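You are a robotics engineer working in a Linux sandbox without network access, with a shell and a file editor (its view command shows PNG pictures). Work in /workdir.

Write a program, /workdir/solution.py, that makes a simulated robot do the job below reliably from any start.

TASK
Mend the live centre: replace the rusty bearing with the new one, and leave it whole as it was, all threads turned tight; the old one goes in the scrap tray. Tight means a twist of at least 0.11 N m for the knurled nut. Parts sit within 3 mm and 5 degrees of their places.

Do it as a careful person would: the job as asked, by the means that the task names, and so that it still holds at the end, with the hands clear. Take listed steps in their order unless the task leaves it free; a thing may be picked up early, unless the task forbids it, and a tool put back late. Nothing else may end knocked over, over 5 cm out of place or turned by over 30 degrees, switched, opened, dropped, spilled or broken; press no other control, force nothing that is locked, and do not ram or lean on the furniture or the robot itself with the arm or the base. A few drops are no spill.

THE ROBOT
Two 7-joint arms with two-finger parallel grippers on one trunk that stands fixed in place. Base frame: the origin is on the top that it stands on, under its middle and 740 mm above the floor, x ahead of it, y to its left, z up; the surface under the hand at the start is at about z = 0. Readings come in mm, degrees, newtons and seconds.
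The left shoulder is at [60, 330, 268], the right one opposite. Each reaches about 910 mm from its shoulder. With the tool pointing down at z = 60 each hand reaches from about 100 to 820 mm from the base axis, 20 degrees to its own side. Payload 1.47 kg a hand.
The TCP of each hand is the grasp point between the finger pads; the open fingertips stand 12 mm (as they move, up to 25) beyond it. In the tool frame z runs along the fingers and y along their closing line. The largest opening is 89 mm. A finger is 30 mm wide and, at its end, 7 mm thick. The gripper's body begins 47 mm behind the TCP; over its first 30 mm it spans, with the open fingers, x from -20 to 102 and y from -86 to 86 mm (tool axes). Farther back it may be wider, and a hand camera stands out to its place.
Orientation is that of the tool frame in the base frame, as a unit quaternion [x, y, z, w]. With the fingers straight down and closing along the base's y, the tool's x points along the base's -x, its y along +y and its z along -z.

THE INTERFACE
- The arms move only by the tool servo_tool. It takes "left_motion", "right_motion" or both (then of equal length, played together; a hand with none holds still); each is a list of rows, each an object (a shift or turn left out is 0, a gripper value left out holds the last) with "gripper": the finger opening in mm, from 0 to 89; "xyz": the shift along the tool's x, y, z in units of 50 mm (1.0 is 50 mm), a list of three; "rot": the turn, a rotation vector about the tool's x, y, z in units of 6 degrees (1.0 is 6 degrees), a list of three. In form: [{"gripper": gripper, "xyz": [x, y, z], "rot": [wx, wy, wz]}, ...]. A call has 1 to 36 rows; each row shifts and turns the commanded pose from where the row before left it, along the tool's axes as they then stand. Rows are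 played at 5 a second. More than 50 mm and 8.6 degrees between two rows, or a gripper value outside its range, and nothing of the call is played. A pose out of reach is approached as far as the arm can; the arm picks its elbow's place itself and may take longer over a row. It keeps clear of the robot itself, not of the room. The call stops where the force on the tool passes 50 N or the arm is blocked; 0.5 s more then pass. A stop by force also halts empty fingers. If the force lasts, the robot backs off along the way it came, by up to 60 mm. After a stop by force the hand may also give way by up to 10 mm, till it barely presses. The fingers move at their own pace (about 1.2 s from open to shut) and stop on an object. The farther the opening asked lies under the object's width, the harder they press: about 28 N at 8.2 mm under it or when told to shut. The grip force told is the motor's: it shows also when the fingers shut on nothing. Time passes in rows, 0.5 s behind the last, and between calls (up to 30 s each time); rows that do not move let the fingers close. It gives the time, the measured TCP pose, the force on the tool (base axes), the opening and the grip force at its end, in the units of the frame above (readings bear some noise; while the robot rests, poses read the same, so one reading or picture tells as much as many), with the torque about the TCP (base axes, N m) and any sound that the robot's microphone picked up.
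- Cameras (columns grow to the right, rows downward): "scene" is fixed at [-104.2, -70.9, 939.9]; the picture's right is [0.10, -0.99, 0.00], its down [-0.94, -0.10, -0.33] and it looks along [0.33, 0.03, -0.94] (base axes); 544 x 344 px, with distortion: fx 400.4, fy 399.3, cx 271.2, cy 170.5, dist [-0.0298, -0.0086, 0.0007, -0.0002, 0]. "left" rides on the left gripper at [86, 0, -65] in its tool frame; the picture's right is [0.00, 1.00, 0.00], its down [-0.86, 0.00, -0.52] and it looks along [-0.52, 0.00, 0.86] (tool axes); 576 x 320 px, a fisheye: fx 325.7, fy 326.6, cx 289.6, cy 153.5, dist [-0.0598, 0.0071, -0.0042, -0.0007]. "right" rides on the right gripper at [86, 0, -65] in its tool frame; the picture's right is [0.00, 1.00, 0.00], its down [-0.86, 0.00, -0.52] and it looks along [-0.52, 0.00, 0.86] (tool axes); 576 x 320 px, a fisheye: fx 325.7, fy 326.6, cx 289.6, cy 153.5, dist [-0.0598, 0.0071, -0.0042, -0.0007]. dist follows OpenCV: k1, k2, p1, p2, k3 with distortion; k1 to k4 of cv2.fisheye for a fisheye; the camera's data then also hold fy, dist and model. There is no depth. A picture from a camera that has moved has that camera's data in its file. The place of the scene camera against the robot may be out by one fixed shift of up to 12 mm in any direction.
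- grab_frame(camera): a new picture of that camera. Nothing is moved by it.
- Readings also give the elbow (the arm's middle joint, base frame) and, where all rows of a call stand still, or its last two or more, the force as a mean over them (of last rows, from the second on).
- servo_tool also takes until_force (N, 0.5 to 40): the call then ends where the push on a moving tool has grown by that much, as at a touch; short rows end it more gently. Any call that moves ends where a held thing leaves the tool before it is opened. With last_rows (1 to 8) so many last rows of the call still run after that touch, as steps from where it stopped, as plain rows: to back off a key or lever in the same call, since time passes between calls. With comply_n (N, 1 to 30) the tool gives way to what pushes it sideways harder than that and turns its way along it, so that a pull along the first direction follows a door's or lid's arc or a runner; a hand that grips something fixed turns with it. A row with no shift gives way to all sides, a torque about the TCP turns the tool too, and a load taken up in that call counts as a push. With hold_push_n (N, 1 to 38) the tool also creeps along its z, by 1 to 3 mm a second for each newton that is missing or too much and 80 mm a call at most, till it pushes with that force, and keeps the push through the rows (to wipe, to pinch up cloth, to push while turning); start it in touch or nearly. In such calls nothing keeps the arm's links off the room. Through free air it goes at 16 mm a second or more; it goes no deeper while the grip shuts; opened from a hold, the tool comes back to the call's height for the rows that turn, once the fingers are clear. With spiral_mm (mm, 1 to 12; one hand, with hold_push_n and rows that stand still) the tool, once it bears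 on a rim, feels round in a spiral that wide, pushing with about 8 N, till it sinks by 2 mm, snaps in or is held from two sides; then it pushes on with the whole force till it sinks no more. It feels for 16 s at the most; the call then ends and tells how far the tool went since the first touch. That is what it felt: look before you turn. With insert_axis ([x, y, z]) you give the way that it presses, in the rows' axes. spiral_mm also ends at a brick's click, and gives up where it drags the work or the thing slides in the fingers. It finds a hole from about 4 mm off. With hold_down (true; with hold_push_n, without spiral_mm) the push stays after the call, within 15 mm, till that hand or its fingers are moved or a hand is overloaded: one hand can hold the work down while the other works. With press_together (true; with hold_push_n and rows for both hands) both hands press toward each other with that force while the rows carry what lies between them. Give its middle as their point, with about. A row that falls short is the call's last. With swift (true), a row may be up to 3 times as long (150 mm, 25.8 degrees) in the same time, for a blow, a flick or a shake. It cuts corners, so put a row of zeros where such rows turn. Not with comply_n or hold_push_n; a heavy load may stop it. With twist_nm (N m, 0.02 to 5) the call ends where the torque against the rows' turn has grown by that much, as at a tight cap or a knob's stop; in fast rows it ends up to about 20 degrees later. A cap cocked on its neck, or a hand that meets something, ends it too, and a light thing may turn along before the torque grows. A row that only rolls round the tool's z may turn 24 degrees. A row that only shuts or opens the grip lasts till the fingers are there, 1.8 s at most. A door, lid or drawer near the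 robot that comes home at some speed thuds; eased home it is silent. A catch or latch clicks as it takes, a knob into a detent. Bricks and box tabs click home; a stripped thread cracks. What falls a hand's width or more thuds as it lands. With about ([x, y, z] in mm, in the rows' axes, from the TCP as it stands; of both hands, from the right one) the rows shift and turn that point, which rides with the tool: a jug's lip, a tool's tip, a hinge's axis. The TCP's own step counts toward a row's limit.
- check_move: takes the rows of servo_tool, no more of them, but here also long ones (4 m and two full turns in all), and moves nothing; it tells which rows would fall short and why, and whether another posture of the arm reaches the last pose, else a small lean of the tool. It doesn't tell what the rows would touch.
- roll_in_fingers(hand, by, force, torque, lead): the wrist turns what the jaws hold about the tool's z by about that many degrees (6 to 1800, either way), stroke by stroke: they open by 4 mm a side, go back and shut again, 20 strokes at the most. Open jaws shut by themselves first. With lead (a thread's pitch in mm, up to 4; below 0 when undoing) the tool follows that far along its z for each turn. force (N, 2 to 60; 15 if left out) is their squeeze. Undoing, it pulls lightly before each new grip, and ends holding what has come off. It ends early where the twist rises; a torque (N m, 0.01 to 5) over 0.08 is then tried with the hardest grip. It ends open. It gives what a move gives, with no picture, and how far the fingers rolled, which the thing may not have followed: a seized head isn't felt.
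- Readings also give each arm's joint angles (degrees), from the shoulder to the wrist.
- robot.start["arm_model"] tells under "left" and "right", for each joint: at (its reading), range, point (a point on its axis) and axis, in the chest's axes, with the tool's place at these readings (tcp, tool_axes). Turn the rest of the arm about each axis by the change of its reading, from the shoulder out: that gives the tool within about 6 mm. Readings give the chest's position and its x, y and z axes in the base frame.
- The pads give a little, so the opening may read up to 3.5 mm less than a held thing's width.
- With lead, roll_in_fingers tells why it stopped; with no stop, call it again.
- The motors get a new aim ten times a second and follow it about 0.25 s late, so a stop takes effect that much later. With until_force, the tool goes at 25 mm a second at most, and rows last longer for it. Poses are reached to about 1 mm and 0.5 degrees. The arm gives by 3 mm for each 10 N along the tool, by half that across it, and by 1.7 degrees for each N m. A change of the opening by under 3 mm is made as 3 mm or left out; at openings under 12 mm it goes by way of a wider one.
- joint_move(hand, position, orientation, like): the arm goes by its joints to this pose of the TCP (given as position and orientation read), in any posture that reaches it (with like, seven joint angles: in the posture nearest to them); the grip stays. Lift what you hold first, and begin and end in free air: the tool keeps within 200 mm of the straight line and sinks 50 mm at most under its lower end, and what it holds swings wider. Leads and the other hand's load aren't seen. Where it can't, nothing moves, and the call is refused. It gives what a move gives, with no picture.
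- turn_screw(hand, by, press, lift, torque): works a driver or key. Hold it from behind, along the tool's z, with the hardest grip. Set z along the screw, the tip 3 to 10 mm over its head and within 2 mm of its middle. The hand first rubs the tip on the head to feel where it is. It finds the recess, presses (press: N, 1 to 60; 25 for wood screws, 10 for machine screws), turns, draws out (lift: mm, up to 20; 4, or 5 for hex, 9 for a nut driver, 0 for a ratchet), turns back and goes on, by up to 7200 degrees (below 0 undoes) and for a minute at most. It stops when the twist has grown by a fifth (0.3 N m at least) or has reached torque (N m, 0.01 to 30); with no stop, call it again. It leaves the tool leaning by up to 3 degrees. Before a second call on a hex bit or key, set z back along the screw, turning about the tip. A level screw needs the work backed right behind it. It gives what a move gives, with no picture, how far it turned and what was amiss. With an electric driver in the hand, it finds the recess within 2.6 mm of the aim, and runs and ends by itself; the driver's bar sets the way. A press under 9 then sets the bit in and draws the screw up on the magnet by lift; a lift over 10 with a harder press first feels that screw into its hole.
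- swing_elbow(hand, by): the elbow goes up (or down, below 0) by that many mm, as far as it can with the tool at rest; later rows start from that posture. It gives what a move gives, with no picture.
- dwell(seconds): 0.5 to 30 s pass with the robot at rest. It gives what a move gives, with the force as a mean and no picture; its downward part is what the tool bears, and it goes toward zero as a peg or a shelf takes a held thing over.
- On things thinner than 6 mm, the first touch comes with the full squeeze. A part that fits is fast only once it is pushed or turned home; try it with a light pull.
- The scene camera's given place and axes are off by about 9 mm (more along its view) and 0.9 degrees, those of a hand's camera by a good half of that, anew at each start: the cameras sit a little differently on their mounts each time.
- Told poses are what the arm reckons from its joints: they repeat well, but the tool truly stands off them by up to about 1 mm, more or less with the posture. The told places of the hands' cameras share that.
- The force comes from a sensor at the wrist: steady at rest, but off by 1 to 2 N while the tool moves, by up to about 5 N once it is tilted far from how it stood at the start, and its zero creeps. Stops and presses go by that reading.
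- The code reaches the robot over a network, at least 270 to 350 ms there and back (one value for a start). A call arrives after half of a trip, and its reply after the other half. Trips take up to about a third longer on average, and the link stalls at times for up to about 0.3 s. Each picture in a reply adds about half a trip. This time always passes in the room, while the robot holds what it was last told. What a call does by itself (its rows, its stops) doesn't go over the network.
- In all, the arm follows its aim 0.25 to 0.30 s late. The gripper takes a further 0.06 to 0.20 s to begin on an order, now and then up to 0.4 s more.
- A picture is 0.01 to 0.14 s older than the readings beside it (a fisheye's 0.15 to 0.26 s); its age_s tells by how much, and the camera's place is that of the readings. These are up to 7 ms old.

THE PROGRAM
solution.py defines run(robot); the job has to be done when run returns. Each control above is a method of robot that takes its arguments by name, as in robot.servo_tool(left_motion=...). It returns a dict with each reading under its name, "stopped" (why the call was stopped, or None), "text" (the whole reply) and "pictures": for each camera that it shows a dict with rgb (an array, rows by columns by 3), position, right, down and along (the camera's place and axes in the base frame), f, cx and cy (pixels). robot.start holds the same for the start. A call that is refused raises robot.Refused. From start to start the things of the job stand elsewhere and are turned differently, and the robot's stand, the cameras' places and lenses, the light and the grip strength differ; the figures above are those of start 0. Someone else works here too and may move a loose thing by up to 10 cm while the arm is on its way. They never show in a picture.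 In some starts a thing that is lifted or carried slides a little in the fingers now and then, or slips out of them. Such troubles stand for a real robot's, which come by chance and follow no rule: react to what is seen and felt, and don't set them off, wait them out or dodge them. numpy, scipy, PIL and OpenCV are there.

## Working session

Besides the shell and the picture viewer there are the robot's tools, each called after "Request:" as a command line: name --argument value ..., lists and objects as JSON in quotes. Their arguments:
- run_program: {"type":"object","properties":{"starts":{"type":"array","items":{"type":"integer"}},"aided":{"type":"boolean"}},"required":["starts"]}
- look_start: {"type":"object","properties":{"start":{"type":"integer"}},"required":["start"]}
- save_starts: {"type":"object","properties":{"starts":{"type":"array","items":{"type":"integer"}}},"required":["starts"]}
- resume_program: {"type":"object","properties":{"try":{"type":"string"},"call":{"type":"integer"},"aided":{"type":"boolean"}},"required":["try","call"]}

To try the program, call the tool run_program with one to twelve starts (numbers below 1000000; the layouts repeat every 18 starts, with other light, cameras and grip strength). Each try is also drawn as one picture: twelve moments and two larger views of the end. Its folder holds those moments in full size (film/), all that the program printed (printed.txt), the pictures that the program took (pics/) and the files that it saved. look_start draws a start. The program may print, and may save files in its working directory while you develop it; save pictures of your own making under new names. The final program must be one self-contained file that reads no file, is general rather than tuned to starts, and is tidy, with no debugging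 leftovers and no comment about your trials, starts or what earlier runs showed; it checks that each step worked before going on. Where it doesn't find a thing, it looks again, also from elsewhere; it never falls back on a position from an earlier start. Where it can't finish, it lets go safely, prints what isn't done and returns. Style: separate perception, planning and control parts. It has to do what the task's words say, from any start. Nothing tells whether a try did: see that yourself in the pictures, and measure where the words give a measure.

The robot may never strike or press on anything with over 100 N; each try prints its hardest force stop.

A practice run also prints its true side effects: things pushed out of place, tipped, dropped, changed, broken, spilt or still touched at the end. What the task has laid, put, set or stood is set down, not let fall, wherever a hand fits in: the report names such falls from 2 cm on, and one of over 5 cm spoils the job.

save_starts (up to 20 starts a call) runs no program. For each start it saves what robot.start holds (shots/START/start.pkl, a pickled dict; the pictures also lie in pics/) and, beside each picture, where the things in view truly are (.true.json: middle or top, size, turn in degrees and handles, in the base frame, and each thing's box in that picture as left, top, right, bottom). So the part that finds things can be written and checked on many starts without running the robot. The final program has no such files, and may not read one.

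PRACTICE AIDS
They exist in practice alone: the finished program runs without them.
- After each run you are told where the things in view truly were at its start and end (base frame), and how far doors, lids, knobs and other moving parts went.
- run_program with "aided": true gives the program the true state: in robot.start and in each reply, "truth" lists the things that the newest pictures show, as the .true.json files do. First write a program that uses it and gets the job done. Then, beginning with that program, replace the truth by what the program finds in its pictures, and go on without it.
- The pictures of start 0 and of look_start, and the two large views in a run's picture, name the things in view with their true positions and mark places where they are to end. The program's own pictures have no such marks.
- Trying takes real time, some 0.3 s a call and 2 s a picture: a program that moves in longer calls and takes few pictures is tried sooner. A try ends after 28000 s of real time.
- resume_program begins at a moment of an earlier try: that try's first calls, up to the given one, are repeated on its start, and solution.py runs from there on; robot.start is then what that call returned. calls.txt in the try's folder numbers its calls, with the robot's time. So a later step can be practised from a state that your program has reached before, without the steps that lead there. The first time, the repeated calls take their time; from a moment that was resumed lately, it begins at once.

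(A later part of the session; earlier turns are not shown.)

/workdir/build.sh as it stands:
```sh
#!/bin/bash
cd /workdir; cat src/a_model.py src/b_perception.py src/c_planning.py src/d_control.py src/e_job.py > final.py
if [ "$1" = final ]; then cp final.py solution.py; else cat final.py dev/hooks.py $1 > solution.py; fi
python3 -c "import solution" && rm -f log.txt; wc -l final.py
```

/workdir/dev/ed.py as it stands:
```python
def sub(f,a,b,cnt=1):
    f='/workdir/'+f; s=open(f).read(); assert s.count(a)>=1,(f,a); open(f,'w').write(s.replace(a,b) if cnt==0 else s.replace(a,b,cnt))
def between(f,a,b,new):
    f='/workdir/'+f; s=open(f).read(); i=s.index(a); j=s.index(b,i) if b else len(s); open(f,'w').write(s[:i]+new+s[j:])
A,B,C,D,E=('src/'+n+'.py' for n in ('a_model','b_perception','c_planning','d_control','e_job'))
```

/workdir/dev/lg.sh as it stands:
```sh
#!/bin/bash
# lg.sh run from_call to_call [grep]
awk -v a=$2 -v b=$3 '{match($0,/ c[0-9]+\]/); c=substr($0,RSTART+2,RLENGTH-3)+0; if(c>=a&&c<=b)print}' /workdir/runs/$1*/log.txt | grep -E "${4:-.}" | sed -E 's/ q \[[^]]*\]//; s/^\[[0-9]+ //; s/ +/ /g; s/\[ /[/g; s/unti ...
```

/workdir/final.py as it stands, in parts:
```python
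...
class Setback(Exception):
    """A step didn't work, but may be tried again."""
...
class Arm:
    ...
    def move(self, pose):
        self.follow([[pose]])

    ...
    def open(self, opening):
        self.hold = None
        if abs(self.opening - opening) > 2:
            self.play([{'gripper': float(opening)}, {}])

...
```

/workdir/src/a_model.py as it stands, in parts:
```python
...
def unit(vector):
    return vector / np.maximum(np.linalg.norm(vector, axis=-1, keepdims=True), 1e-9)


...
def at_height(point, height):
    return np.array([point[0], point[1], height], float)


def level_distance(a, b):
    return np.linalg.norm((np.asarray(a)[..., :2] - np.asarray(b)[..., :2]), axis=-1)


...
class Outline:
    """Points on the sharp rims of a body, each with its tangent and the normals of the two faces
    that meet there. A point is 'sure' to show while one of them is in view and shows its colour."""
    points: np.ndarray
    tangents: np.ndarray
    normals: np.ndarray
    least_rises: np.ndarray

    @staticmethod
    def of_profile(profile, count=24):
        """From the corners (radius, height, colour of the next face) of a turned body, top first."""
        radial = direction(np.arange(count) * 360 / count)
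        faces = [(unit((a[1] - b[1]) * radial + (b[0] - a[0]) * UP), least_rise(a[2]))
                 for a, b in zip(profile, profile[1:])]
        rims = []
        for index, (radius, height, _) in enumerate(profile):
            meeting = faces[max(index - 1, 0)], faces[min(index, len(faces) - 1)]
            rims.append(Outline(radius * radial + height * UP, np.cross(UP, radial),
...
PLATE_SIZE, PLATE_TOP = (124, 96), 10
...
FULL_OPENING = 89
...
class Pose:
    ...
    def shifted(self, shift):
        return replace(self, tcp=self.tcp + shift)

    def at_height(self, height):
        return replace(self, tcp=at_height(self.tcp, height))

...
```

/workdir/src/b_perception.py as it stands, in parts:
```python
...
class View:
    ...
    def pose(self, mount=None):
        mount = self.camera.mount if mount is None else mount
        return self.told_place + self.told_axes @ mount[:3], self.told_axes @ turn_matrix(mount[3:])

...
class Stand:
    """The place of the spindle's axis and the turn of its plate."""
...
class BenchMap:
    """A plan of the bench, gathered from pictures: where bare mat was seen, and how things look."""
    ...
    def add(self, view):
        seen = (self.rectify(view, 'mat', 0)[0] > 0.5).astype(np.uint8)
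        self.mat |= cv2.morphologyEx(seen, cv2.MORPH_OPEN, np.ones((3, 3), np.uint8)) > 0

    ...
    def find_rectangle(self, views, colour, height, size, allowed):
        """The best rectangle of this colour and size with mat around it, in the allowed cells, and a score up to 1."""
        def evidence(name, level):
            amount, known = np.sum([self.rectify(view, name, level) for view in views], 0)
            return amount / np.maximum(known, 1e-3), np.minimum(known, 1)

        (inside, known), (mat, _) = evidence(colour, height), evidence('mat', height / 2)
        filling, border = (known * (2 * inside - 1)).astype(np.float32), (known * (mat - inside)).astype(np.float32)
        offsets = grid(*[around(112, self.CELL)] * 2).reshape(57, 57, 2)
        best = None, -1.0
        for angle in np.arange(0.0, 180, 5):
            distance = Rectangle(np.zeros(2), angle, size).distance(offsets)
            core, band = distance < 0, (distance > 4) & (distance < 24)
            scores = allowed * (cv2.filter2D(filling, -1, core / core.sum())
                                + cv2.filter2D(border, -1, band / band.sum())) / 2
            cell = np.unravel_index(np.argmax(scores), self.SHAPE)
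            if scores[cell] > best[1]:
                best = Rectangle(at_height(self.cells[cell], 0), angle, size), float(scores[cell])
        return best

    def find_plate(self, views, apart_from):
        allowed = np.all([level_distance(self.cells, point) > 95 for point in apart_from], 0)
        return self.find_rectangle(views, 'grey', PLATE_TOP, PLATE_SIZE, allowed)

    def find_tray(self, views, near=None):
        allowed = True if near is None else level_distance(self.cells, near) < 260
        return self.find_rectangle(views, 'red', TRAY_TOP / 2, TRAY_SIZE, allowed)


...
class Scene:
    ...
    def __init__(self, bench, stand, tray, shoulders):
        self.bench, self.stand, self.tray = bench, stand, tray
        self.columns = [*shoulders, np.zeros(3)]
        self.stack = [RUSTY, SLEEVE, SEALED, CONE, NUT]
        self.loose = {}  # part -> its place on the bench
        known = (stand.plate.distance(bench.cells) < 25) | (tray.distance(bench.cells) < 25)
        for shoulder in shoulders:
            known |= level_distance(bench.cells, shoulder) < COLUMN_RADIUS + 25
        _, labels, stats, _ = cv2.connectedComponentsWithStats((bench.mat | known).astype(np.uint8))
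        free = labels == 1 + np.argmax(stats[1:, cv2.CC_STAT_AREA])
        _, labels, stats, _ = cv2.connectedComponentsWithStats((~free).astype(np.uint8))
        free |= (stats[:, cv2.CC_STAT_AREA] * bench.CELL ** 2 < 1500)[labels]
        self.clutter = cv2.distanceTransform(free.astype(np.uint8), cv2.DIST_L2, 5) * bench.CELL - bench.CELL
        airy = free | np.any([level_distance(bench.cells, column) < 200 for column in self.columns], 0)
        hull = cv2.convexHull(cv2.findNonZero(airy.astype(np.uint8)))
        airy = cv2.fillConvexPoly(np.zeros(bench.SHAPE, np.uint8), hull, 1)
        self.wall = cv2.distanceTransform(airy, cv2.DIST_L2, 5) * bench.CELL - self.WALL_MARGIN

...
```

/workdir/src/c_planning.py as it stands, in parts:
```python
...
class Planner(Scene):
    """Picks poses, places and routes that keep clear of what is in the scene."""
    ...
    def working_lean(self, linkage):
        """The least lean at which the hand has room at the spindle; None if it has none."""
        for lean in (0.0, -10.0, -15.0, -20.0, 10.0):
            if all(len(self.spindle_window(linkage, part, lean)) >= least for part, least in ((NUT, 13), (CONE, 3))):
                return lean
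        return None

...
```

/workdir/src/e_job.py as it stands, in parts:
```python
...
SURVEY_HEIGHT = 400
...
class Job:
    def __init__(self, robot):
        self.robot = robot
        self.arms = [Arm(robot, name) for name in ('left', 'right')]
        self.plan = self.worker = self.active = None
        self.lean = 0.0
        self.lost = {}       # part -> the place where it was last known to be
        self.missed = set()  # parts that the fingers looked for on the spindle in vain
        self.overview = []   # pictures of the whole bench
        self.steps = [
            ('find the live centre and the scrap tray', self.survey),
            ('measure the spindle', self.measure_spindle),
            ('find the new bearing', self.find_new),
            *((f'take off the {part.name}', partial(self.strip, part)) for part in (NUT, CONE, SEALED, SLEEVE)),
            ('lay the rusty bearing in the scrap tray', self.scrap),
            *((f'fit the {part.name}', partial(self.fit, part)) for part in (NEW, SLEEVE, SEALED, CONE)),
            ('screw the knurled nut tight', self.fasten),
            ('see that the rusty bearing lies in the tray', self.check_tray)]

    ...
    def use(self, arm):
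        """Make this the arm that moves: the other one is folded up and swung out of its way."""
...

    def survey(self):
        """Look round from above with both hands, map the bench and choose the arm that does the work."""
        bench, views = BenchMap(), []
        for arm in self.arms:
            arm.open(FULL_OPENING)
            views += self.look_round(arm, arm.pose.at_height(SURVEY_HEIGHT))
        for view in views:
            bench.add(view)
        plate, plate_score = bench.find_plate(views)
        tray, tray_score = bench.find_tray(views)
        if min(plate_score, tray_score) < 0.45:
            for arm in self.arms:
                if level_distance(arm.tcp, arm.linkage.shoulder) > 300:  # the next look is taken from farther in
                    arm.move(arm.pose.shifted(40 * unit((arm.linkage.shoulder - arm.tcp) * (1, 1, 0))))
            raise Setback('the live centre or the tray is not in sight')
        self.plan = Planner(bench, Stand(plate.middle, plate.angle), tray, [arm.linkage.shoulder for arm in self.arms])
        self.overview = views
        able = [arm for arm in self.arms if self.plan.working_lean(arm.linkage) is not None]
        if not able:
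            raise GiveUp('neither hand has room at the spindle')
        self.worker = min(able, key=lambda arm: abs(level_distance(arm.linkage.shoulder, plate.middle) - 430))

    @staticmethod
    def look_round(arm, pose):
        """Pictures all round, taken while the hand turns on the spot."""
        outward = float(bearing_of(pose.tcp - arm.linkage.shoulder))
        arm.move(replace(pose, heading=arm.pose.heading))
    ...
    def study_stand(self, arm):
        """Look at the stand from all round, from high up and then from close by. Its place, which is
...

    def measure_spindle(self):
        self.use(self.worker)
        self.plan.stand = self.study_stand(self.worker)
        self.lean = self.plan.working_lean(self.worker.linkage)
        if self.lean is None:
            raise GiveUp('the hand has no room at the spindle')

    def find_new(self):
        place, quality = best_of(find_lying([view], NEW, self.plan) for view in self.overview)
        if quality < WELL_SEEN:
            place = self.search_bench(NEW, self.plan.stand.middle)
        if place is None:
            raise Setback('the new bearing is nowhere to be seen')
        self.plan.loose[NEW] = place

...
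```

```bash
cd /workdir; sed -n 1,140p src/c_planning.py; cat dev/hooks.py | head -80
```

```text
# ======================================================================================
# Planning: where the hands can go, and by which way
# ======================================================================================

HEADINGS = np.arange(0.0, 360, 10)
MAX_TWIST = 135         # of the hand against its arm; the last joint ends not far beyond
LEAN_RANGE = (-25, 50)  # beyond it the camera or the wrist comes down on the bench
CLUTTER_TOP = 275       # the things on the bench are lower than this
PUSH_OPENING = 14


class Linkage:
    """The geometry of one arm."""
    FLANGE, WRIST_OFFSET, WRIST_RADIUS, WRIST_RANGE = 247, 76, 60, (135, 632)

    def __init__(self, start, name):
        model = start['arm_model'][name]
        chest, axes = np.array(start['chest position']), np.array(start['chest axes'])
        self.rest = np.array(model['at'])
        self.points, self.hinges = np.array(model['point']) @ axes + chest, unit(np.array(model['axis']) @ axes)
        self.tcp = np.array(model['tcp']) @ axes + chest
        self.tool = Rotation.from_matrix((np.array(model['tool_axes']) @ axes).T).as_matrix()
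        self.shoulder = self.points[1]
        self.inward = self.hinges[0][2]  # the compass sense in which the first joint counts
        outward = float(bearing_of(self.tcp - self.shoulder))
        self.home_swing = self.inward * outward  # the hand starts in free air, this far inward from straight ahead
        self.home = Pose(at_height(self.shoulder + 350 * direction(outward), 400), outward)

    def forward(self, joints):
        tcp, axes = self.tcp, self.tool
        for point, hinge, angle in reversed(list(zip(self.points, self.hinges, joints - self.rest))):
            turn = turn_matrix(hinge * angle)
            tcp, axes = point + turn @ (tcp - point), turn @ axes
        return tcp, axes

    def twist(self, tcp, heading):
        return wrap(heading - bearing_of(tcp - self.shoulder))

    def wrist(self, tcps, axes):
        along = axes[..., 2]
        flange = tcps - self.FLANGE * along - self.shoulder
        across = flange - along * (flange * along).sum(-1, keepdims=True)
        return self.shoulder + flange - self.WRIST_OFFSET * unit(across)

    def slack(self, tcps, axes):
        """How far the wrist is from the ends of its reach; below zero out of reach."""
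        distance = np.linalg.norm(self.wrist(tcps, axes) - self.shoulder, axis=-1)
        return np.minimum(distance - self.WRIST_RANGE[0], self.WRIST_RANGE[1] - distance)

    def slack_above(self, point, height):
        return self.slack(np.asarray(point) * (1, 1, 0) + height * UP, tool_axes(0.0))

    def sweep(self, start, goal, count=12):
        """Poses from start to goal that go round the arm's own column and keep its twist in range."""
        def polar(pose):
            offset, twist = pose.tcp - self.shoulder, self.twist(pose.tcp, pose.heading)
            return np.array([np.hypot(*offset[:2]), bearing_of(offset), offset[2], twist, pose.lean])

        return [Pose(self.shoulder + radius * direction(angle) + height * UP, angle + twist, lean)
                for radius, angle, height, twist, lean in np.linspace(polar(start), polar(goal), count + 1)[1:]]


def ready_posture(swing):
    """Joint angles with the hand high over the bench and pointing down, the arm swung inward by this much."""
    return np.array([swing, -22, 0, 106, 0, 96, 0.0])


def folded_posture(swing):
    """Joint angles with the hand drawn up and in, and the bulge of the shoulder turned away from the bench."""
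    first = min(swing + 160, 105)
    return np.array([first, -6, swing - first, 40, 0, 140 + 6 * math.cos(math.radians(swing - first)), 0])


def hand_discs(opening):
    """Discs (x, y, z, radius in the tool frame) that cover fingers, body, wrist and camera."""
    tip, half = finger_reach(opening), opening / 2
    finger = [(-10, 4, tip, 5), (0, 4, tip, 5), (10, 4, tip, 5), (-7, 8, tip - 18, 9), (7, 8, tip - 18, 9),
              (0, 14, tip - 40, 18), (0, 22, -40, 22)]
    return np.array([(x, side * (half + y), z, radius) for side in (-1, 1) for x, y, z, radius in finger] +
                    [(0, 0, -47, 22), (0, 0, -80, 45), (0, 0, -100, 58), (0, 0, -200, 60),
                     (CAMERA_OFFSET, 0, -47, 26), (65, 0, -90, 30)])


def approach_opening(thing):
    """The opening with which the fingers go round a part, or round a hold on it."""
    return thing.width + 16


def grasp_hold(part, lean):
    """How an upright part is to sit in fingers with this lean, their lowest corner short of its underside."""
    up = tool_axes(0.0, lean).T @ UP
    tip = np.array([0, 0, finger_reach(part.width)])
    corner = tip - np.sign(up[0]) * np.array([FINGER_HALF_WIDTH, 0, 0])
    contact = tip + (corner - tip) * np.interp(abs(lean), (0, 10, 25, 40), (0, 0.35, 0.35, 0.6))
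    return Hold(part, Place(contact + up * (part.height / 2 - part.tips - (contact - corner) @ up), up))


def grasp_pose(part, place, heading, lean, width):
    """The pose that takes a loose part with the fingers this far apart."""
    if place.tilt < 8:
        return grasp_hold(part, lean).pose_for(place.middle, heading, lean)
    axes = tool_axes(heading, lean)
    tip = place.middle + 0.6 * part.radius * axes[:, 2]
    lowest = tip[2] - FINGER_HALF_WIDTH * abs(axes[2, 0])
    rise = max(0.0, place.middle[2] - part.depth(place.axis) + 2 - lowest)
    return Pose(tip + rise * UP - finger_reach(width) * axes[:, 2], heading, lean)


def hold_from(part, place, pose):
    """How the part will sit in the fingers when they shut on it at this pose."""
    axis = place.axis @ pose.axes
    axis = unit(axis * ((0, 1, 0) if abs(axis[1]) > 0.7 else (1, 0, 1)))
    if not part.one_way and abs(wrap(math.degrees(math.atan2(axis[0], -axis[2])) - np.mean(LEAN_RANGE))) > 90:
        axis = -axis
    return Hold(part, Place((place.middle - pose.tcp) @ pose.axes * (1, 0, 1), axis))


class Planner(Scene):
    """Picks poses, places and routes that keep clear of what is in the scene."""

    def __init__(self, *scene):
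        super().__init__(*scene)
        self.parked_hand = None  # where the idle hand hangs
        self.blocked = []        # points on the bench where something unseen was felt
        self.dead_ends = []      # poses that a hand was stopped on its way to

    # ---- free room

    def obstacles(self, without=(), stand=True):
        """(distance function, top) for everything that is in the way."""
        def cylinder(middle, radius):
            return lambda points: level_distance(points, middle) - radius

        found = [(self.to_clutter, CLUTTER_TOP), (self.to_wall, math.inf),
                 (lambda points: np.abs(self.tray.distance(points) + 1.5) - 1.5, TRAY_TOP)]
        found += [(cylinder(column, COLUMN_RADIUS), math.inf) for column in self.columns]
        for part, place in self.loose.items():
            if part not in without:


# ---------------------------------------------------------------- practice hooks
import pickle, time, traceback, os
np.set_printoptions(suppress=True, linewidth=220, precision=1)
_log=open('log.txt','w'); _T={'t':0,'n':0,'truth':{},'calls':0}
_print=print
def L(*a):
    _log.write(f"[{_T['t']:.0f} c{_T['calls']}] "+' '.join(str(x) for x in a)+'\n'); _log.flush()
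def print(*a):
    _print(f"[{_T['t']:.0f} c{_T['calls']}]",*a); L('!!',*a)
def fmt(x):
    if isinstance(x,Place): return f"P{x.middle}t{x.tilt:.0f}@{bearing_of(x.axis):.0f}"
    if isinstance(x,Pose): return f"{x.tcp}h{wrap(x.heading):.0f}l{x.lean:.0f}"
    if isinstance(x,Hold): return f"H{x.place.middle}u{x.upright_lean:.1f}"+(f"s{x.sight.middle}u{Hold(x.part,x.sight).upright_lean:.1f}" if x.sight else '')
    if isinstance(x,(Stand,Rectangle)): return f"{x.middle}a{x.angle:.1f}"
    if isinstance(x,(Part,Arm)): return x.name
    if isinstance(x,View): return f"v{x.n}"
    if isinstance(x,(float,np.floating)): return f"{x:.2f}"
    if isinstance(x,(tuple,list)): return '('+' '.join(fmt(y) for y in x[:3])+')'
    if isinstance(x,(np.ndarray,int,bool,str,np.bool_)) or x is None: return str(x)
    return '.'
class Spy:
    def __init__(s,r): s.r=r; s.start=r.start; s.Refused=r.Refused; s.last=r.start
    def __getattr__(s,k):
        def f(**a):
            _T['calls']+=1
            rep=getattr(s.r,k)(**a)
            if 'left_position' in rep: s.last=rep; _T['t']=rep['t']
            tr=rep.get('truth')
            if tr and k=='grab_frame':
                for t in (tr['things'] if isinstance(tr,dict) else tr): _T['truth'][t['name']]=t
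            if k=='grab_frame':
                _T['n']+=1; p=dict(rep['pictures'][a['camera']]); _T['pend']={'pic':p,'truth':tr,'last':{k:v for k,v in s.last.items() if k not in('pictures','arm_model','truth','text')}}
            elif k=='check_move':
                if any('short' in x for x in rep): L('   check:',rep['text'].split('\n')[0][:200])
            else:
                h=a.get('hand') or [x for x in a if x.endswith('_motion')][0][:-7]
                R=Rotation.from_quat(rep[h+'_orientation']).as_matrix()
                L('    ',k[:5],h[0],len(a.get(h+'_motion',[])),{x:v for x,v in a.items() if x in('until_force','twist_nm')} or '',np.array(rep[h+'_position']),f"h{bearing_of(R[:,0]):.0f} l{np.degrees(np.arcsin(R[2,0])):.1f} F",np.array(rep[h+'_contact_force']),'Tz',rep[h+'_ft_torque'][2],'op',rep[h+'_opening'],'q',np.round(rep[h+'_joint angles']).astype(int),(rep['stopped'] or '')[:50],[l for l in rep['text'].split('\n') if not l.startswith(('t:','left','right','chest','stopped','truth'))] or '')
            return rep
        return f
_look=Arm.look
def look(s):
    v=_look(s); v.n=_T['n']; d=_T['pend']; d['mount']=s.camera.mount.copy(); d['mat']=s.camera.mat_colour.copy(); d['hand']=s.name; d['t']=_T['t']; d['call']=_T['calls']
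    d['hold']=s.hold and (s.hold.part.name,s.hold.place.middle,s.hold.place.axis); d['sight']=s.hold and s.hold.sight and (s.hold.sight.middle,s.hold.sight.axis)
    pl=_T['job'].plan
    if pl: d['stand']=(pl.stand.middle,pl.stand.angle); d['stack']=[p.name for p in pl.stack]; d['tray']=(pl.tray.middle,pl.tray.angle)
    d['pic']['rgb']=None; pickle.dump(d,open(f'v{v.n:03d}.pkl','wb')); return v
Arm.look=look
def _flat(a): return [y for x in a for y in (x if isinstance(x,list) and x and isinstance(x[0],View) else [x])]
def _wrap(owner,name,enter=False):
    g=globals(); f=getattr(owner,name) if owner else g[name]
    def w(*a,**k):
        args=a[1:] if owner else a
        if enter: L('>',name,*[fmt(x) for x in args])
        t=time.process_time(); r=f(*a,**k)
        if not enter:
            part=next((x.part if isinstance(x,Hold) else x for x in args if isinstance(x,(Part,Hold))),None); tr=part and _T['truth'].get(part.name)
            L('  =',name,*[fmt(x) for x in _flat(args) if isinstance(x,(View,Part,str))],'->',fmt(r),(f"TRUE{tr['centre']}t{tr['tilt']}"+(f"inhand{(np.array(tr['centre'])-args[0].tcp)@args[0].axes}" if name in('find_in_hand','learn_hold') else '')) if tr else '',f'{time.process_time()-t:.1f}s')
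        return r
    setattr(owner,name,w) if owner else g.__setitem__(name,w)
for n in('align_stand','calibrate','find_lying','find_on_shaft','find_in_hand','learn_hold'): _wrap(None,n)
_wrap(BenchMap,'find_rectangle')
for n in('inspect','study_stand','nut_window','nut_is_caught','tighten','nut_rise'): _wrap(Job,n)
for n in('attempt','find','pick','take','set_down','lay_aside','lift_off','line_up','thread_on','unscrew','run_down','find_tray','withdraw','push_clear','straighten'): _wrap(Job,n,True)
def run(robot):
    job=_T['job']=Job(Spy(robot))
    try: job.run()
    except Exception: _print(traceback.format_exc()[-1500:]); L(traceback.format_exc())
    L('END mount',[a.camera.mount for a in job.arms],'cpu',time.process_time())
```

```bash
cd /workdir; cat > /tmp/e2.py <<'EOF'
exec(open('/workdir/dev/ed.py').read())
sub(B,'''        """The best rectangle of this colour and size with mat around it, in the allowed cells, and a score up to 1."""''','''        """The best rectangle of this colour and size with mat around it among the allowed cells; its score, up to 1."""''')
sub(B,'''    def find_plate(self, views, apart_from):
        allowed = np.all([level_distance(self.cells, point) > 95 for point in apart_from], 0)
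        return self.find_rectangle(views, 'grey', PLATE_TOP, PLATE_SIZE, allowed)
''','''    def find_plates(self, views, columns):
        """What could be the stand's plate, within reach and off the robot's own columns; the likeliest first."""
        plates, least = [], 0.45
        for _ in range(3):
            taken = [*columns, *(plate.middle for plate in plates)]
            allowed = np.all([level_distance(self.cells, point) > 95 for point in taken], 0)
            allowed &= np.linalg.norm(self.cells, axis=-1) < 820
            plate, score = self.find_rectangle(views, 'grey', PLATE_TOP, PLATE_SIZE, allowed)
            if score < least:
                break
            plates.append(plate)
            least = max(least, score - 0.12)
        return plates
''')
between(E,'''    def survey(self):''','''    @staticmethod
    def look_round''','''    def survey(self):
        """Look round from above with both hands; map the bench, with the tray and what could be the stand."""
        bench, views = BenchMap(), []
        for arm in self.arms:
            arm.open(FULL_OPENING)
            views += self.look_round(arm, arm.pose.at_height(SURVEY_HEIGHT))
        for view in views:
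            bench.add(view)
        shoulders = [arm.linkage.shoulder for arm in self.arms]
        tray, score = bench.find_tray(views)
        plates = bench.find_plates(views, [*shoulders, TRUNK]) if score > 0.45 else []
        plans = [Planner(bench, Stand(plate.middle, plate.angle), tray, shoulders) for plate in plates]
        self.overview, self.guesses = views, [plan for plan in plans if self.arm_at_spindle(plan) for _ in range(2)]
        if not self.guesses:
            for arm in self.arms:
                if level_distance(arm.tcp, arm.linkage.shoulder) > 300:  # the next look is taken from farther in
                    arm.move(arm.pose.shifted(40 * unit((arm.linkage.shoulder - arm.tcp) * (1, 1, 0))))
            raise Setback('the live centre or the tray is not in sight, or no hand has room at the spindle')

    def arm_at_spindle(self, plan):
        """The arm best placed to work at the spindle, or None."""
        able = [arm for arm in self.arms if plan.working_lean(arm.linkage) is not None]
        return min(able, key=lambda arm: abs(level_distance(arm.linkage.shoulder, plan.stand.middle) - 430),
                   default=None)

''')
between(E,'''    def measure_spindle(self):''','''    def find_new(self):''','''    def measure_spindle(self):
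        """Study the likeliest stand from close by. A new try goes on to the next guess."""
        plan = self.guesses.pop(0)
        self.guesses.append(plan)
        plan.parked_hand = self.plan and self.plan.parked_hand
        self.plan, self.worker = plan, self.arm_at_spindle(plan) or self.worker
        self.use(self.worker)
        plan.stand = self.study_stand(self.worker)
        lean = plan.working_lean(self.worker.linkage)
        if lean is None:
            raise Setback('the hand has no room at the spindle')
        self.lean = lean

''')
sub(E,'''        self.overview = []   # pictures of the whole bench
''','''        self.overview = []   # pictures of the whole bench
        self.guesses = []    # plans of the bench, by what is taken for the stand, in the order to try them
''')
sub(B,"self.columns = [*shoulders, np.zeros(3)]","self.columns = [*shoulders, TRUNK]")
EOF
python3 /tmp/e2.py; grep -n "COLUMN_RADIUS" src/a_model.py; sed -n 1,60p src/a_model.py; grep -n "find_plate" -r dev/*.py | head
```

```text
168:COLUMN_RADIUS = 68  # the robot keeps this far from the axis of its columns
"""Mend the live centre: strip it, scrap the rusty bearing, rebuild it with the new one.

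The file has five parts: the model of the things, perception, planning, control and the job.
Lengths are in mm, angles in degrees, forces in N and torques in N m.
"""
import math
from contextlib import suppress
from dataclasses import dataclass, replace
from functools import partial

import cv2
import numpy as np
from scipy.optimize import least_squares
from scipy.spatial.transform import Rotation

# ======================================================================================
# Model: the things of the job and the hand
# ======================================================================================

UP = np.array([0.0, 0.0, 1.0])


def unit(vector):
    return vector / np.maximum(np.linalg.norm(vector, axis=-1, keepdims=True), 1e-9)


def wrap(angle):
    return (angle + 180) % 360 - 180


def direction(angle):
    """Level unit vector(s) at the given compass angle(s)."""
    angle = np.radians(angle)
    return np.stack([np.cos(angle), np.sin(angle), np.zeros_like(angle)], -1)


def bearing_of(vector):
    """Compass angle(s) of the given vector(s)."""
    return np.degrees(np.arctan2(vector[..., 1], vector[..., 0]))


def at_height(point, height):
    return np.array([point[0], point[1], height], float)


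def level_distance(a, b):
    return np.linalg.norm((np.asarray(a)[..., :2] - np.asarray(b)[..., :2]), axis=-1)


def turn_matrix(rotation_vector):
    return cv2.Rodrigues(np.radians(np.asarray(rotation_vector, float)))[0]


def axes_along(axis):
    """The shortest turn that takes the vertical to the given axis."""
    hinge = np.cross(UP, axis)
    hinge = unit(hinge) if np.linalg.norm(hinge) > 1e-6 else np.array([1.0, 0.0, 0.0])
    return turn_matrix(hinge * math.degrees(math.acos(np.clip(axis[2], -1, 1))))


dev/solution_v1_tally12.py:568:    def find_plate(self, views):
dev/solution_v1_tally12.py:1553:        plate, plate_score = bench.find_plate(views)
dev/t8.py:7:plate,s1=b.find_plate(vs); tray,s2=b.find_tray(vs)
dev/t9.py:11:    p1,s1=b.find_plate(vs,cols); p2,s2=b.find_plate(vs,cols+[p1.middle])
dev/tidy1.py:239:sub(E,"bench.find_rectangle(views, 'grey', PLATE_TOP, PLATE_SIZE)","bench.find_plate(views)")
dev/tidy1.py:245:    def find_plate(self, views):
```

```bash
cd /workdir; python3 - <<'EOF'
exec(open('/workdir/dev/ed.py').read())
sub(A,"COLUMN_RADIUS = 68  # the robot keeps this far from the axis of its columns\n","COLUMN_RADIUS = 68  # the robot keeps this far from the axis of its columns\nTRUNK = np.zeros(3)  # the foot of the middle one\n")
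EOF
sed -n 160,175p src/a_model.py; ./build.sh final; python3 dev/lint.py 120; ./build.sh
```

```text
BOLTS, BOLT_RADIUS, BOLT_TOP = (50, 36), 5.5, 14
FLANGE_RADIUS, COLLAR_RADIUS = 32, 22
STAND_SOLIDS = [(FLANGE_RADIUS, 10, 14), (COLLAR_RADIUS, 14, 50), (7.5, 50, 98), (5, 98, 111.5)]
SHOULDER_TOP, TIP_TOP = 98, 111.5
THREAD_PITCH, THREAD_LENGTH = 1.5, 10
TRAY_SIZE, TRAY_FLOOR, TRAY_TOP = (140, 100), 4, 28

FULL_OPENING = 89
COLUMN_RADIUS = 68  # the robot keeps this far from the axis of its columns
TRUNK = np.zeros(3)  # the foot of the middle one
FINGER_HALF_WIDTH = 15
CAMERA_OFFSET = 86


def finger_reach(opening):
    """How far the fingertips stand beyond the TCP: the fingers ride on swinging links."""
2225 final.py
long fn lift_off 38
over120 0 over130 0 max 120
2225 final.py
```

Request:
run_program --starts '[121,49]' --aided true

```text
start 121: the program ran to its end; ended at 1369 s after 602 calls; force stops 0; side effects: none; picture: runs/040_start121/film.png
truly, at the start (base frame, mm): new bearing middle [247.0, 212.0, 6.0], turned 8.0 degrees; steel cone middle [175.0, 290.0, 74.0], turned -90.0 degrees; knurled nut middle [175.0, 290.0, 107.0], turned -90.0 degrees; centre scrap top [195.0, 71.0, 4.0], turned 26.0 degrees; leaflet middle [480.0, 233.0, 133.0], turned -94.0 degrees; bearing box middle [530.0, -40.0, 11.0], turned -104.0 degrees; scrap tray middle [195.0, 71.0, 14.0], turned 26.0 degrees; tool box lid middle [569.0, 760.0, 167.0], turned to -0.0 degrees (shut 0.0, open 105.0)
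truly, at the end (base frame, mm): new bearing middle [175.0, 290.0, 56.0], turned -168.0 degrees; steel cone middle [175.0, 290.0, 74.0], turned -91.0 degrees; knurled nut middle [175.0, 290.0, 107.0], turned -28.0 degrees; rusty bearing middle [196.0, 72.0, 10.0], turned 6.0 degrees; centre scrap top [195.0, 71.0, 4.0], turned 26.0 degrees; scrap tray middle [195.0, 71.0, 14.0], turned 26.0 degrees
truly, parts that move: tool box lid turns from 0 (shut) to 105 (open) degrees: -0 at the start, -0 to -0 on the way, -0 at the end
[1353 c595] The nut was turned tight with 0.22 N m.
[1360 c600] The live centre is mended and the rusty bearing lies in the scrap tray.

start 49: the program ran to its end; ended at 1362 s after 591 calls; force stops 0; side effects: none; picture: runs/040_start49/film.png
truly, at the start (base frame, mm): new bearing middle [247.0, 212.0, 6.0], turned 8.0 degrees; steel cone middle [175.0, 290.0, 74.0], turned -90.0 degrees; knurled nut middle [175.0, 290.0, 107.0], turned -90.0 degrees; centre scrap top [195.0, 71.0, 4.0], turned 26.0 degrees; leaflet middle [480.0, 233.0, 133.0], turned -93.0 degrees; bearing box middle [530.0, -40.0, 11.0], turned -104.0 degrees; scrap tray middle [195.0, 71.0, 14.0], turned 26.0 degrees; tool box lid middle [569.0, 760.0, 167.0], turned to -0.0 degrees (shut 0.0, open 105.0)
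truly, at the end (base frame, mm): steel cone middle [174.0, 290.0, 74.0], turned -86.0 degrees; knurled nut middle [175.0, 290.0, 107.0], turned -82.0 degrees; rusty bearing middle [196.0, 71.0, 10.0], turned 6.0 degrees; centre scrap top [195.0, 71.0, 4.0], turned 26.0 degrees; scrap tray middle [195.0, 71.0, 14.0], turned 26.0 degrees
truly, parts that move: tool box lid turns from 0 (shut) to 105 (open) degrees: -0 at the start, -0 to -0 on the way, -0 at the end
[692 c304] Trying to fit the new bearing: the fingers shut to 18 mm, not on the new bearing.
[1345 c584] The nut was turned tight with 0.33 N m.
[1353 c589] The live centre is mended and the rusty bearing lies in the scrap tray.
```

```bash
cd /workdir; W=200 dev/lg.sh 040_start49 290 345
```

```text
c290] r 30 {'uf': 6} [195.4 69.6 64.8] h90 l-10.1 F [0.2 0.1 -0.1] Tz -0.02 op 31.5 
c291] = find_rectangle v38 red -> ([200. 72. 0.]a25.0 0.46)
c291] > set_down right [196. 71.1 32.7]h90l-10
c292] = find_in_hand v39 -> (H[4.8 0. 22.2]u-10.0s[3.7 -0.9 22.2]u-9.8 0.87) TRUE[196.0, 70.0, 43.0]t0inhand[4.2 0.6 21.4]
c293] r 7 {'uf': 5} [195.1 69.5 43.2] h90 l-10.1 F [0.2 0.1 -0.1] Tz -0.01 op 31.5 
c294] r 18 {'uf': 3.0} [195. 70.7 31.9] h90 l-10.1 F [-0.2 -0.2 0.8] Tz 0.0 op 31.5 STOP15 force on the t 
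c295] r 2 [195. 70.7 31.8] h90 l-10.1 F [0. 0.2 0.5] Tz -0.01 op 47.6 
c296] r 4 [194.7 70.6 82.9] h90 l-10.1 F [0. 0.2 0.5] Tz -0.01 op 47.6 
c297] = find_lying v40 rusty bearing -> (P[195.3 72.1 9.8]t0@92 1.00) TRUE[196.0, 71.0, 10.0]t0
c297] > attempt fit the new bearing .
c297] > line_up new bearing
c297] > pick new bearing right
c299] r 18 [248.2 211.4 88.7] h170 l-10.0 F [0.2 0.1 0.6] Tz -0.02 op 47.6 
c300] = find_lying v41 new bearing -> (P[246.9 213.4 6. ]t0@110 1.00) TRUE[247.0, 212.0, 6.0]t0
c300] > take right new bearing P[246.9 213.4 6. ]t0@110 [247.8 213.2 28.7]h170l-10
c301] r 3 [248. 212.6 58.5] h170 l-10.0 F [0.2 0.2 0.5] Tz -0.02 op 47.6 
c302] r 14 {'uf': 5} [248.4 212.9 28.7] h170 l-9.9 F [0.1 0.2 0.6] Tz -0.02 op 47.6 
c303] r 3 [248.4 212.9 28.8] h170 l-10.0 F [0.1 0.1 0.6] Tz -0.01 op 17.7 
c304] r 2 [248.4 212.9 28.7] h170 l-9.9 F [0.1 0.1 0.7] Tz -0.01 op 47.6 
c304] !! Trying to fit the new bearing: the fingers shut to 18 mm, not on the new bearing.
c305] r 4 [247.6 212.9 83. ] h170 l-9.9 F [0.2 0. 0.4] Tz -0.01 op 47.6 
c305] > line_up new bearing
c305] > pick new bearing right
c307] r 18 [248.3 213.2 88.6] h170 l-10.0 F [0.1 0.1 0.5] Tz -0.01 op 47.6 
c308] = find_lying v42 new bearing -> (None 0.00) TRUE[296.0, 187.0, 6.0]t0
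c308] = find_lying v42 new bearing -> (P[296.5 188.3 6. ]t0@155 0.92) TRUE[296.0, 187.0, 6.0]t0
c310] r 16 [297.2 187.3 88.4] h160 l-9.9 F [0.3 0.1 0.5] Tz -0.01 op 47.6 
c311] = find_lying v43 new bearing -> (P[296.1 188.2 6. ]t0@127 1.00) TRUE[296.0, 187.0, 6.0]t0
c311] > take right new bearing P[296.1 188.2 6. ]t0@127 [296.9 187.9 28.7]h160l-10
c312] r 3 [296.5 187.9 58.5] h160 l-10.0 F [0.2 0. 0.6] Tz 0.0 op 47.6 
c313] r 14 {'uf': 5} [297.2 187.7 28.1] h160 l-9.9 F [0.3 -0.1 0.4] Tz -0.01 op 47.6 
c314] r 3 [297.1 187.6 28.2] h160 l-10.0 F [0.6 0.1 0.6] Tz -0.01 op 32.0 
c315] = learn_hold v44 -> H[5.1 0. 21.6]u-9.9s[4.8 0.9 21.6]u-10.1 TRUE[297.0, 188.0, 6.0]t0inhand[4.1 0.2 21.8]
c316] r 18 {'uf': 20} [298.2 187.7 88.8] h160 l-10.0 F [0.2 0.1 -0.1] Tz -0.01 op 32.0 
c317] r 3 [298.2 187.6 88.6] h160 l-10.0 F [0.2 0. -0.1] Tz -0.02 op 32.0 
c318] = find_in_hand v45 -> (H[5.1 0. 21.6]u-9.9s[4.8 0.9 21.6]u-10.1 0.77) TRUE[298.0, 188.0, 66.0]t0inhand[4.2 0.2 22.2]
c320] r 32 [173.9 289.9 148.1] h-5 l-9.8 F [0. -0.2 0.1] Tz -0.02 op 32.0 
c321] = find_in_hand v46 -> (H[5.1 0. 21.6]u-9.9s[4.8 0.9 21.6]u-10.1 0.87) TRUE[176.0, 290.0, 126.0]t0inhand[5.8 -0.4 21.4]
c321] = align_stand v46 -> ([175.3 290.6 -0.2]a90.1 0.93)
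c322] r 3 [173.7 289.4 144.2] h-5 l-9.8 F [0.2 0. 0.2] Tz -0.01 op 32.0 
c323] r 3 [173.7 289.4 144.2] h-6 l-10.3 F [0.2 0. 0.3] Tz -0.01 op 32.0 
c324] r 3 [173.7 289.5 144.7] h-6 l-9.8 F [0.1 0. 0.2] Tz 0.0 op 32.0 
c325] r 3 [173.7 289.6 144.7] h-6 l-9.8 F [0. -0.2 0.1] Tz -0.01 op 32.0 
c325] > thread_on right 50
c326] r 36 {'uf': 3.0} [173. 290.5 124.5] h-6 l-9.8 F [-0.1 -0.7 1.1] Tz -0.01 op 32.0 STOP20 force on the t 
c327] = find_in_hand v47 -> (H[5.1 0. 21.6]u-9.9s[4.8 0.9 21.6]u-10.1 0.84) TRUE[175.0, 290.0, 102.0]t0inhand[5.8 0.2 21.8]
c328] r 4 [173.1 290.4 124.7] h-5 l-10.0 F [0. -1.8 3.2] Tz -0.03 op 32.0 
c329] r 5 [173.1 290. 125.2] h-5 l-10.0 F [0. -0.1 0.2] Tz -0.02 op 32.0 
c330] r 36 {'uf': 3.0} [173.1 289.9 124.8] h-5 l-10.0 F [-0.3 -0.1 0.1] Tz -0.01 op 32.0 STOP4 force on the to 
c331] = find_in_hand v48 -> (H[5.1 0. 21.6]u-9.9s[4.8 0.9 21.6]u-10.1 0.79) TRUE[175.0, 290.0, 102.0]t1inhand[5.8 -0.1 22.1]
c332] r 4 [173. 289.9 123.4] h-5 l-9.8 F [-0.2 -0.2 -0.1] Tz -0.02 op 32.0 
c333] r 36 {'uf': 3.0} [173.2 290.1 78.8] h-5 l-9.8 F [-0.2 -0.2 0.1] Tz -0.01 op 32.0 
c334] r 7 {'uf': 3.0} [173.1 290. 78.1] h-5 l-9.9 F [0. -0.5 1.4] Tz -0.01 op 32.0 STOP4 force on the to 
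c335] r 2 [173.1 290. 78.1] h-5 l-9.8 F [0. -0.1 0.8] Tz -0.01 op 48.1 
c336] r 4 [172.6 289.3 143.3] h-5 l-9.8 F [-0.1 0.1 0.7] Tz -0.02 op 48.1 
c337] = find_on_shaft v49 new bearing -> (P[175.6 290.3 56.4]t0@27 0.80) TRUE[175.0, 290.0, 56.0]t0
c337] > attempt fit the brass sleeve .
c337] > line_up brass sleeve
c337] > pick brass sleeve right
c338] r 2 [172.6 289.3 143.2] h-5 l-9.8 F [0. -0.1 0.5] Tz -0.02 op 40.0 
c340] r 20 [179.5 183.2 88.8] h40 l-10.0 F [-0.2 0.2 0.7] Tz 0.0 op 40.0 
c341] = find_lying v50 brass sleeve -> (P[175.9 183.4 6.8]t0@41 1.00) TRUE[176.0, 183.0, 7.0]t0
c343] r 16 [175.6 182.9 88.2] h40 l-10.0 F [-0.3 -0.1 0.3] Tz -0.01 op 40.0 
c344] = find_lying v51 brass sleeve -> (P[175.8 183.7 6.8]t0@31 1.00) TRUE[176.0, 183.0, 7.0]t0
c344] > take right brass sleeve P[175.8 183.7 6.8]t0@31 [175.1 183.1 28.9]h40l-10
c345] r 3 [174.6 182.6 58.6] h40 l-9.9 F [-0.3 -0.1 0.6] Tz 0.0 op 40.0 
```

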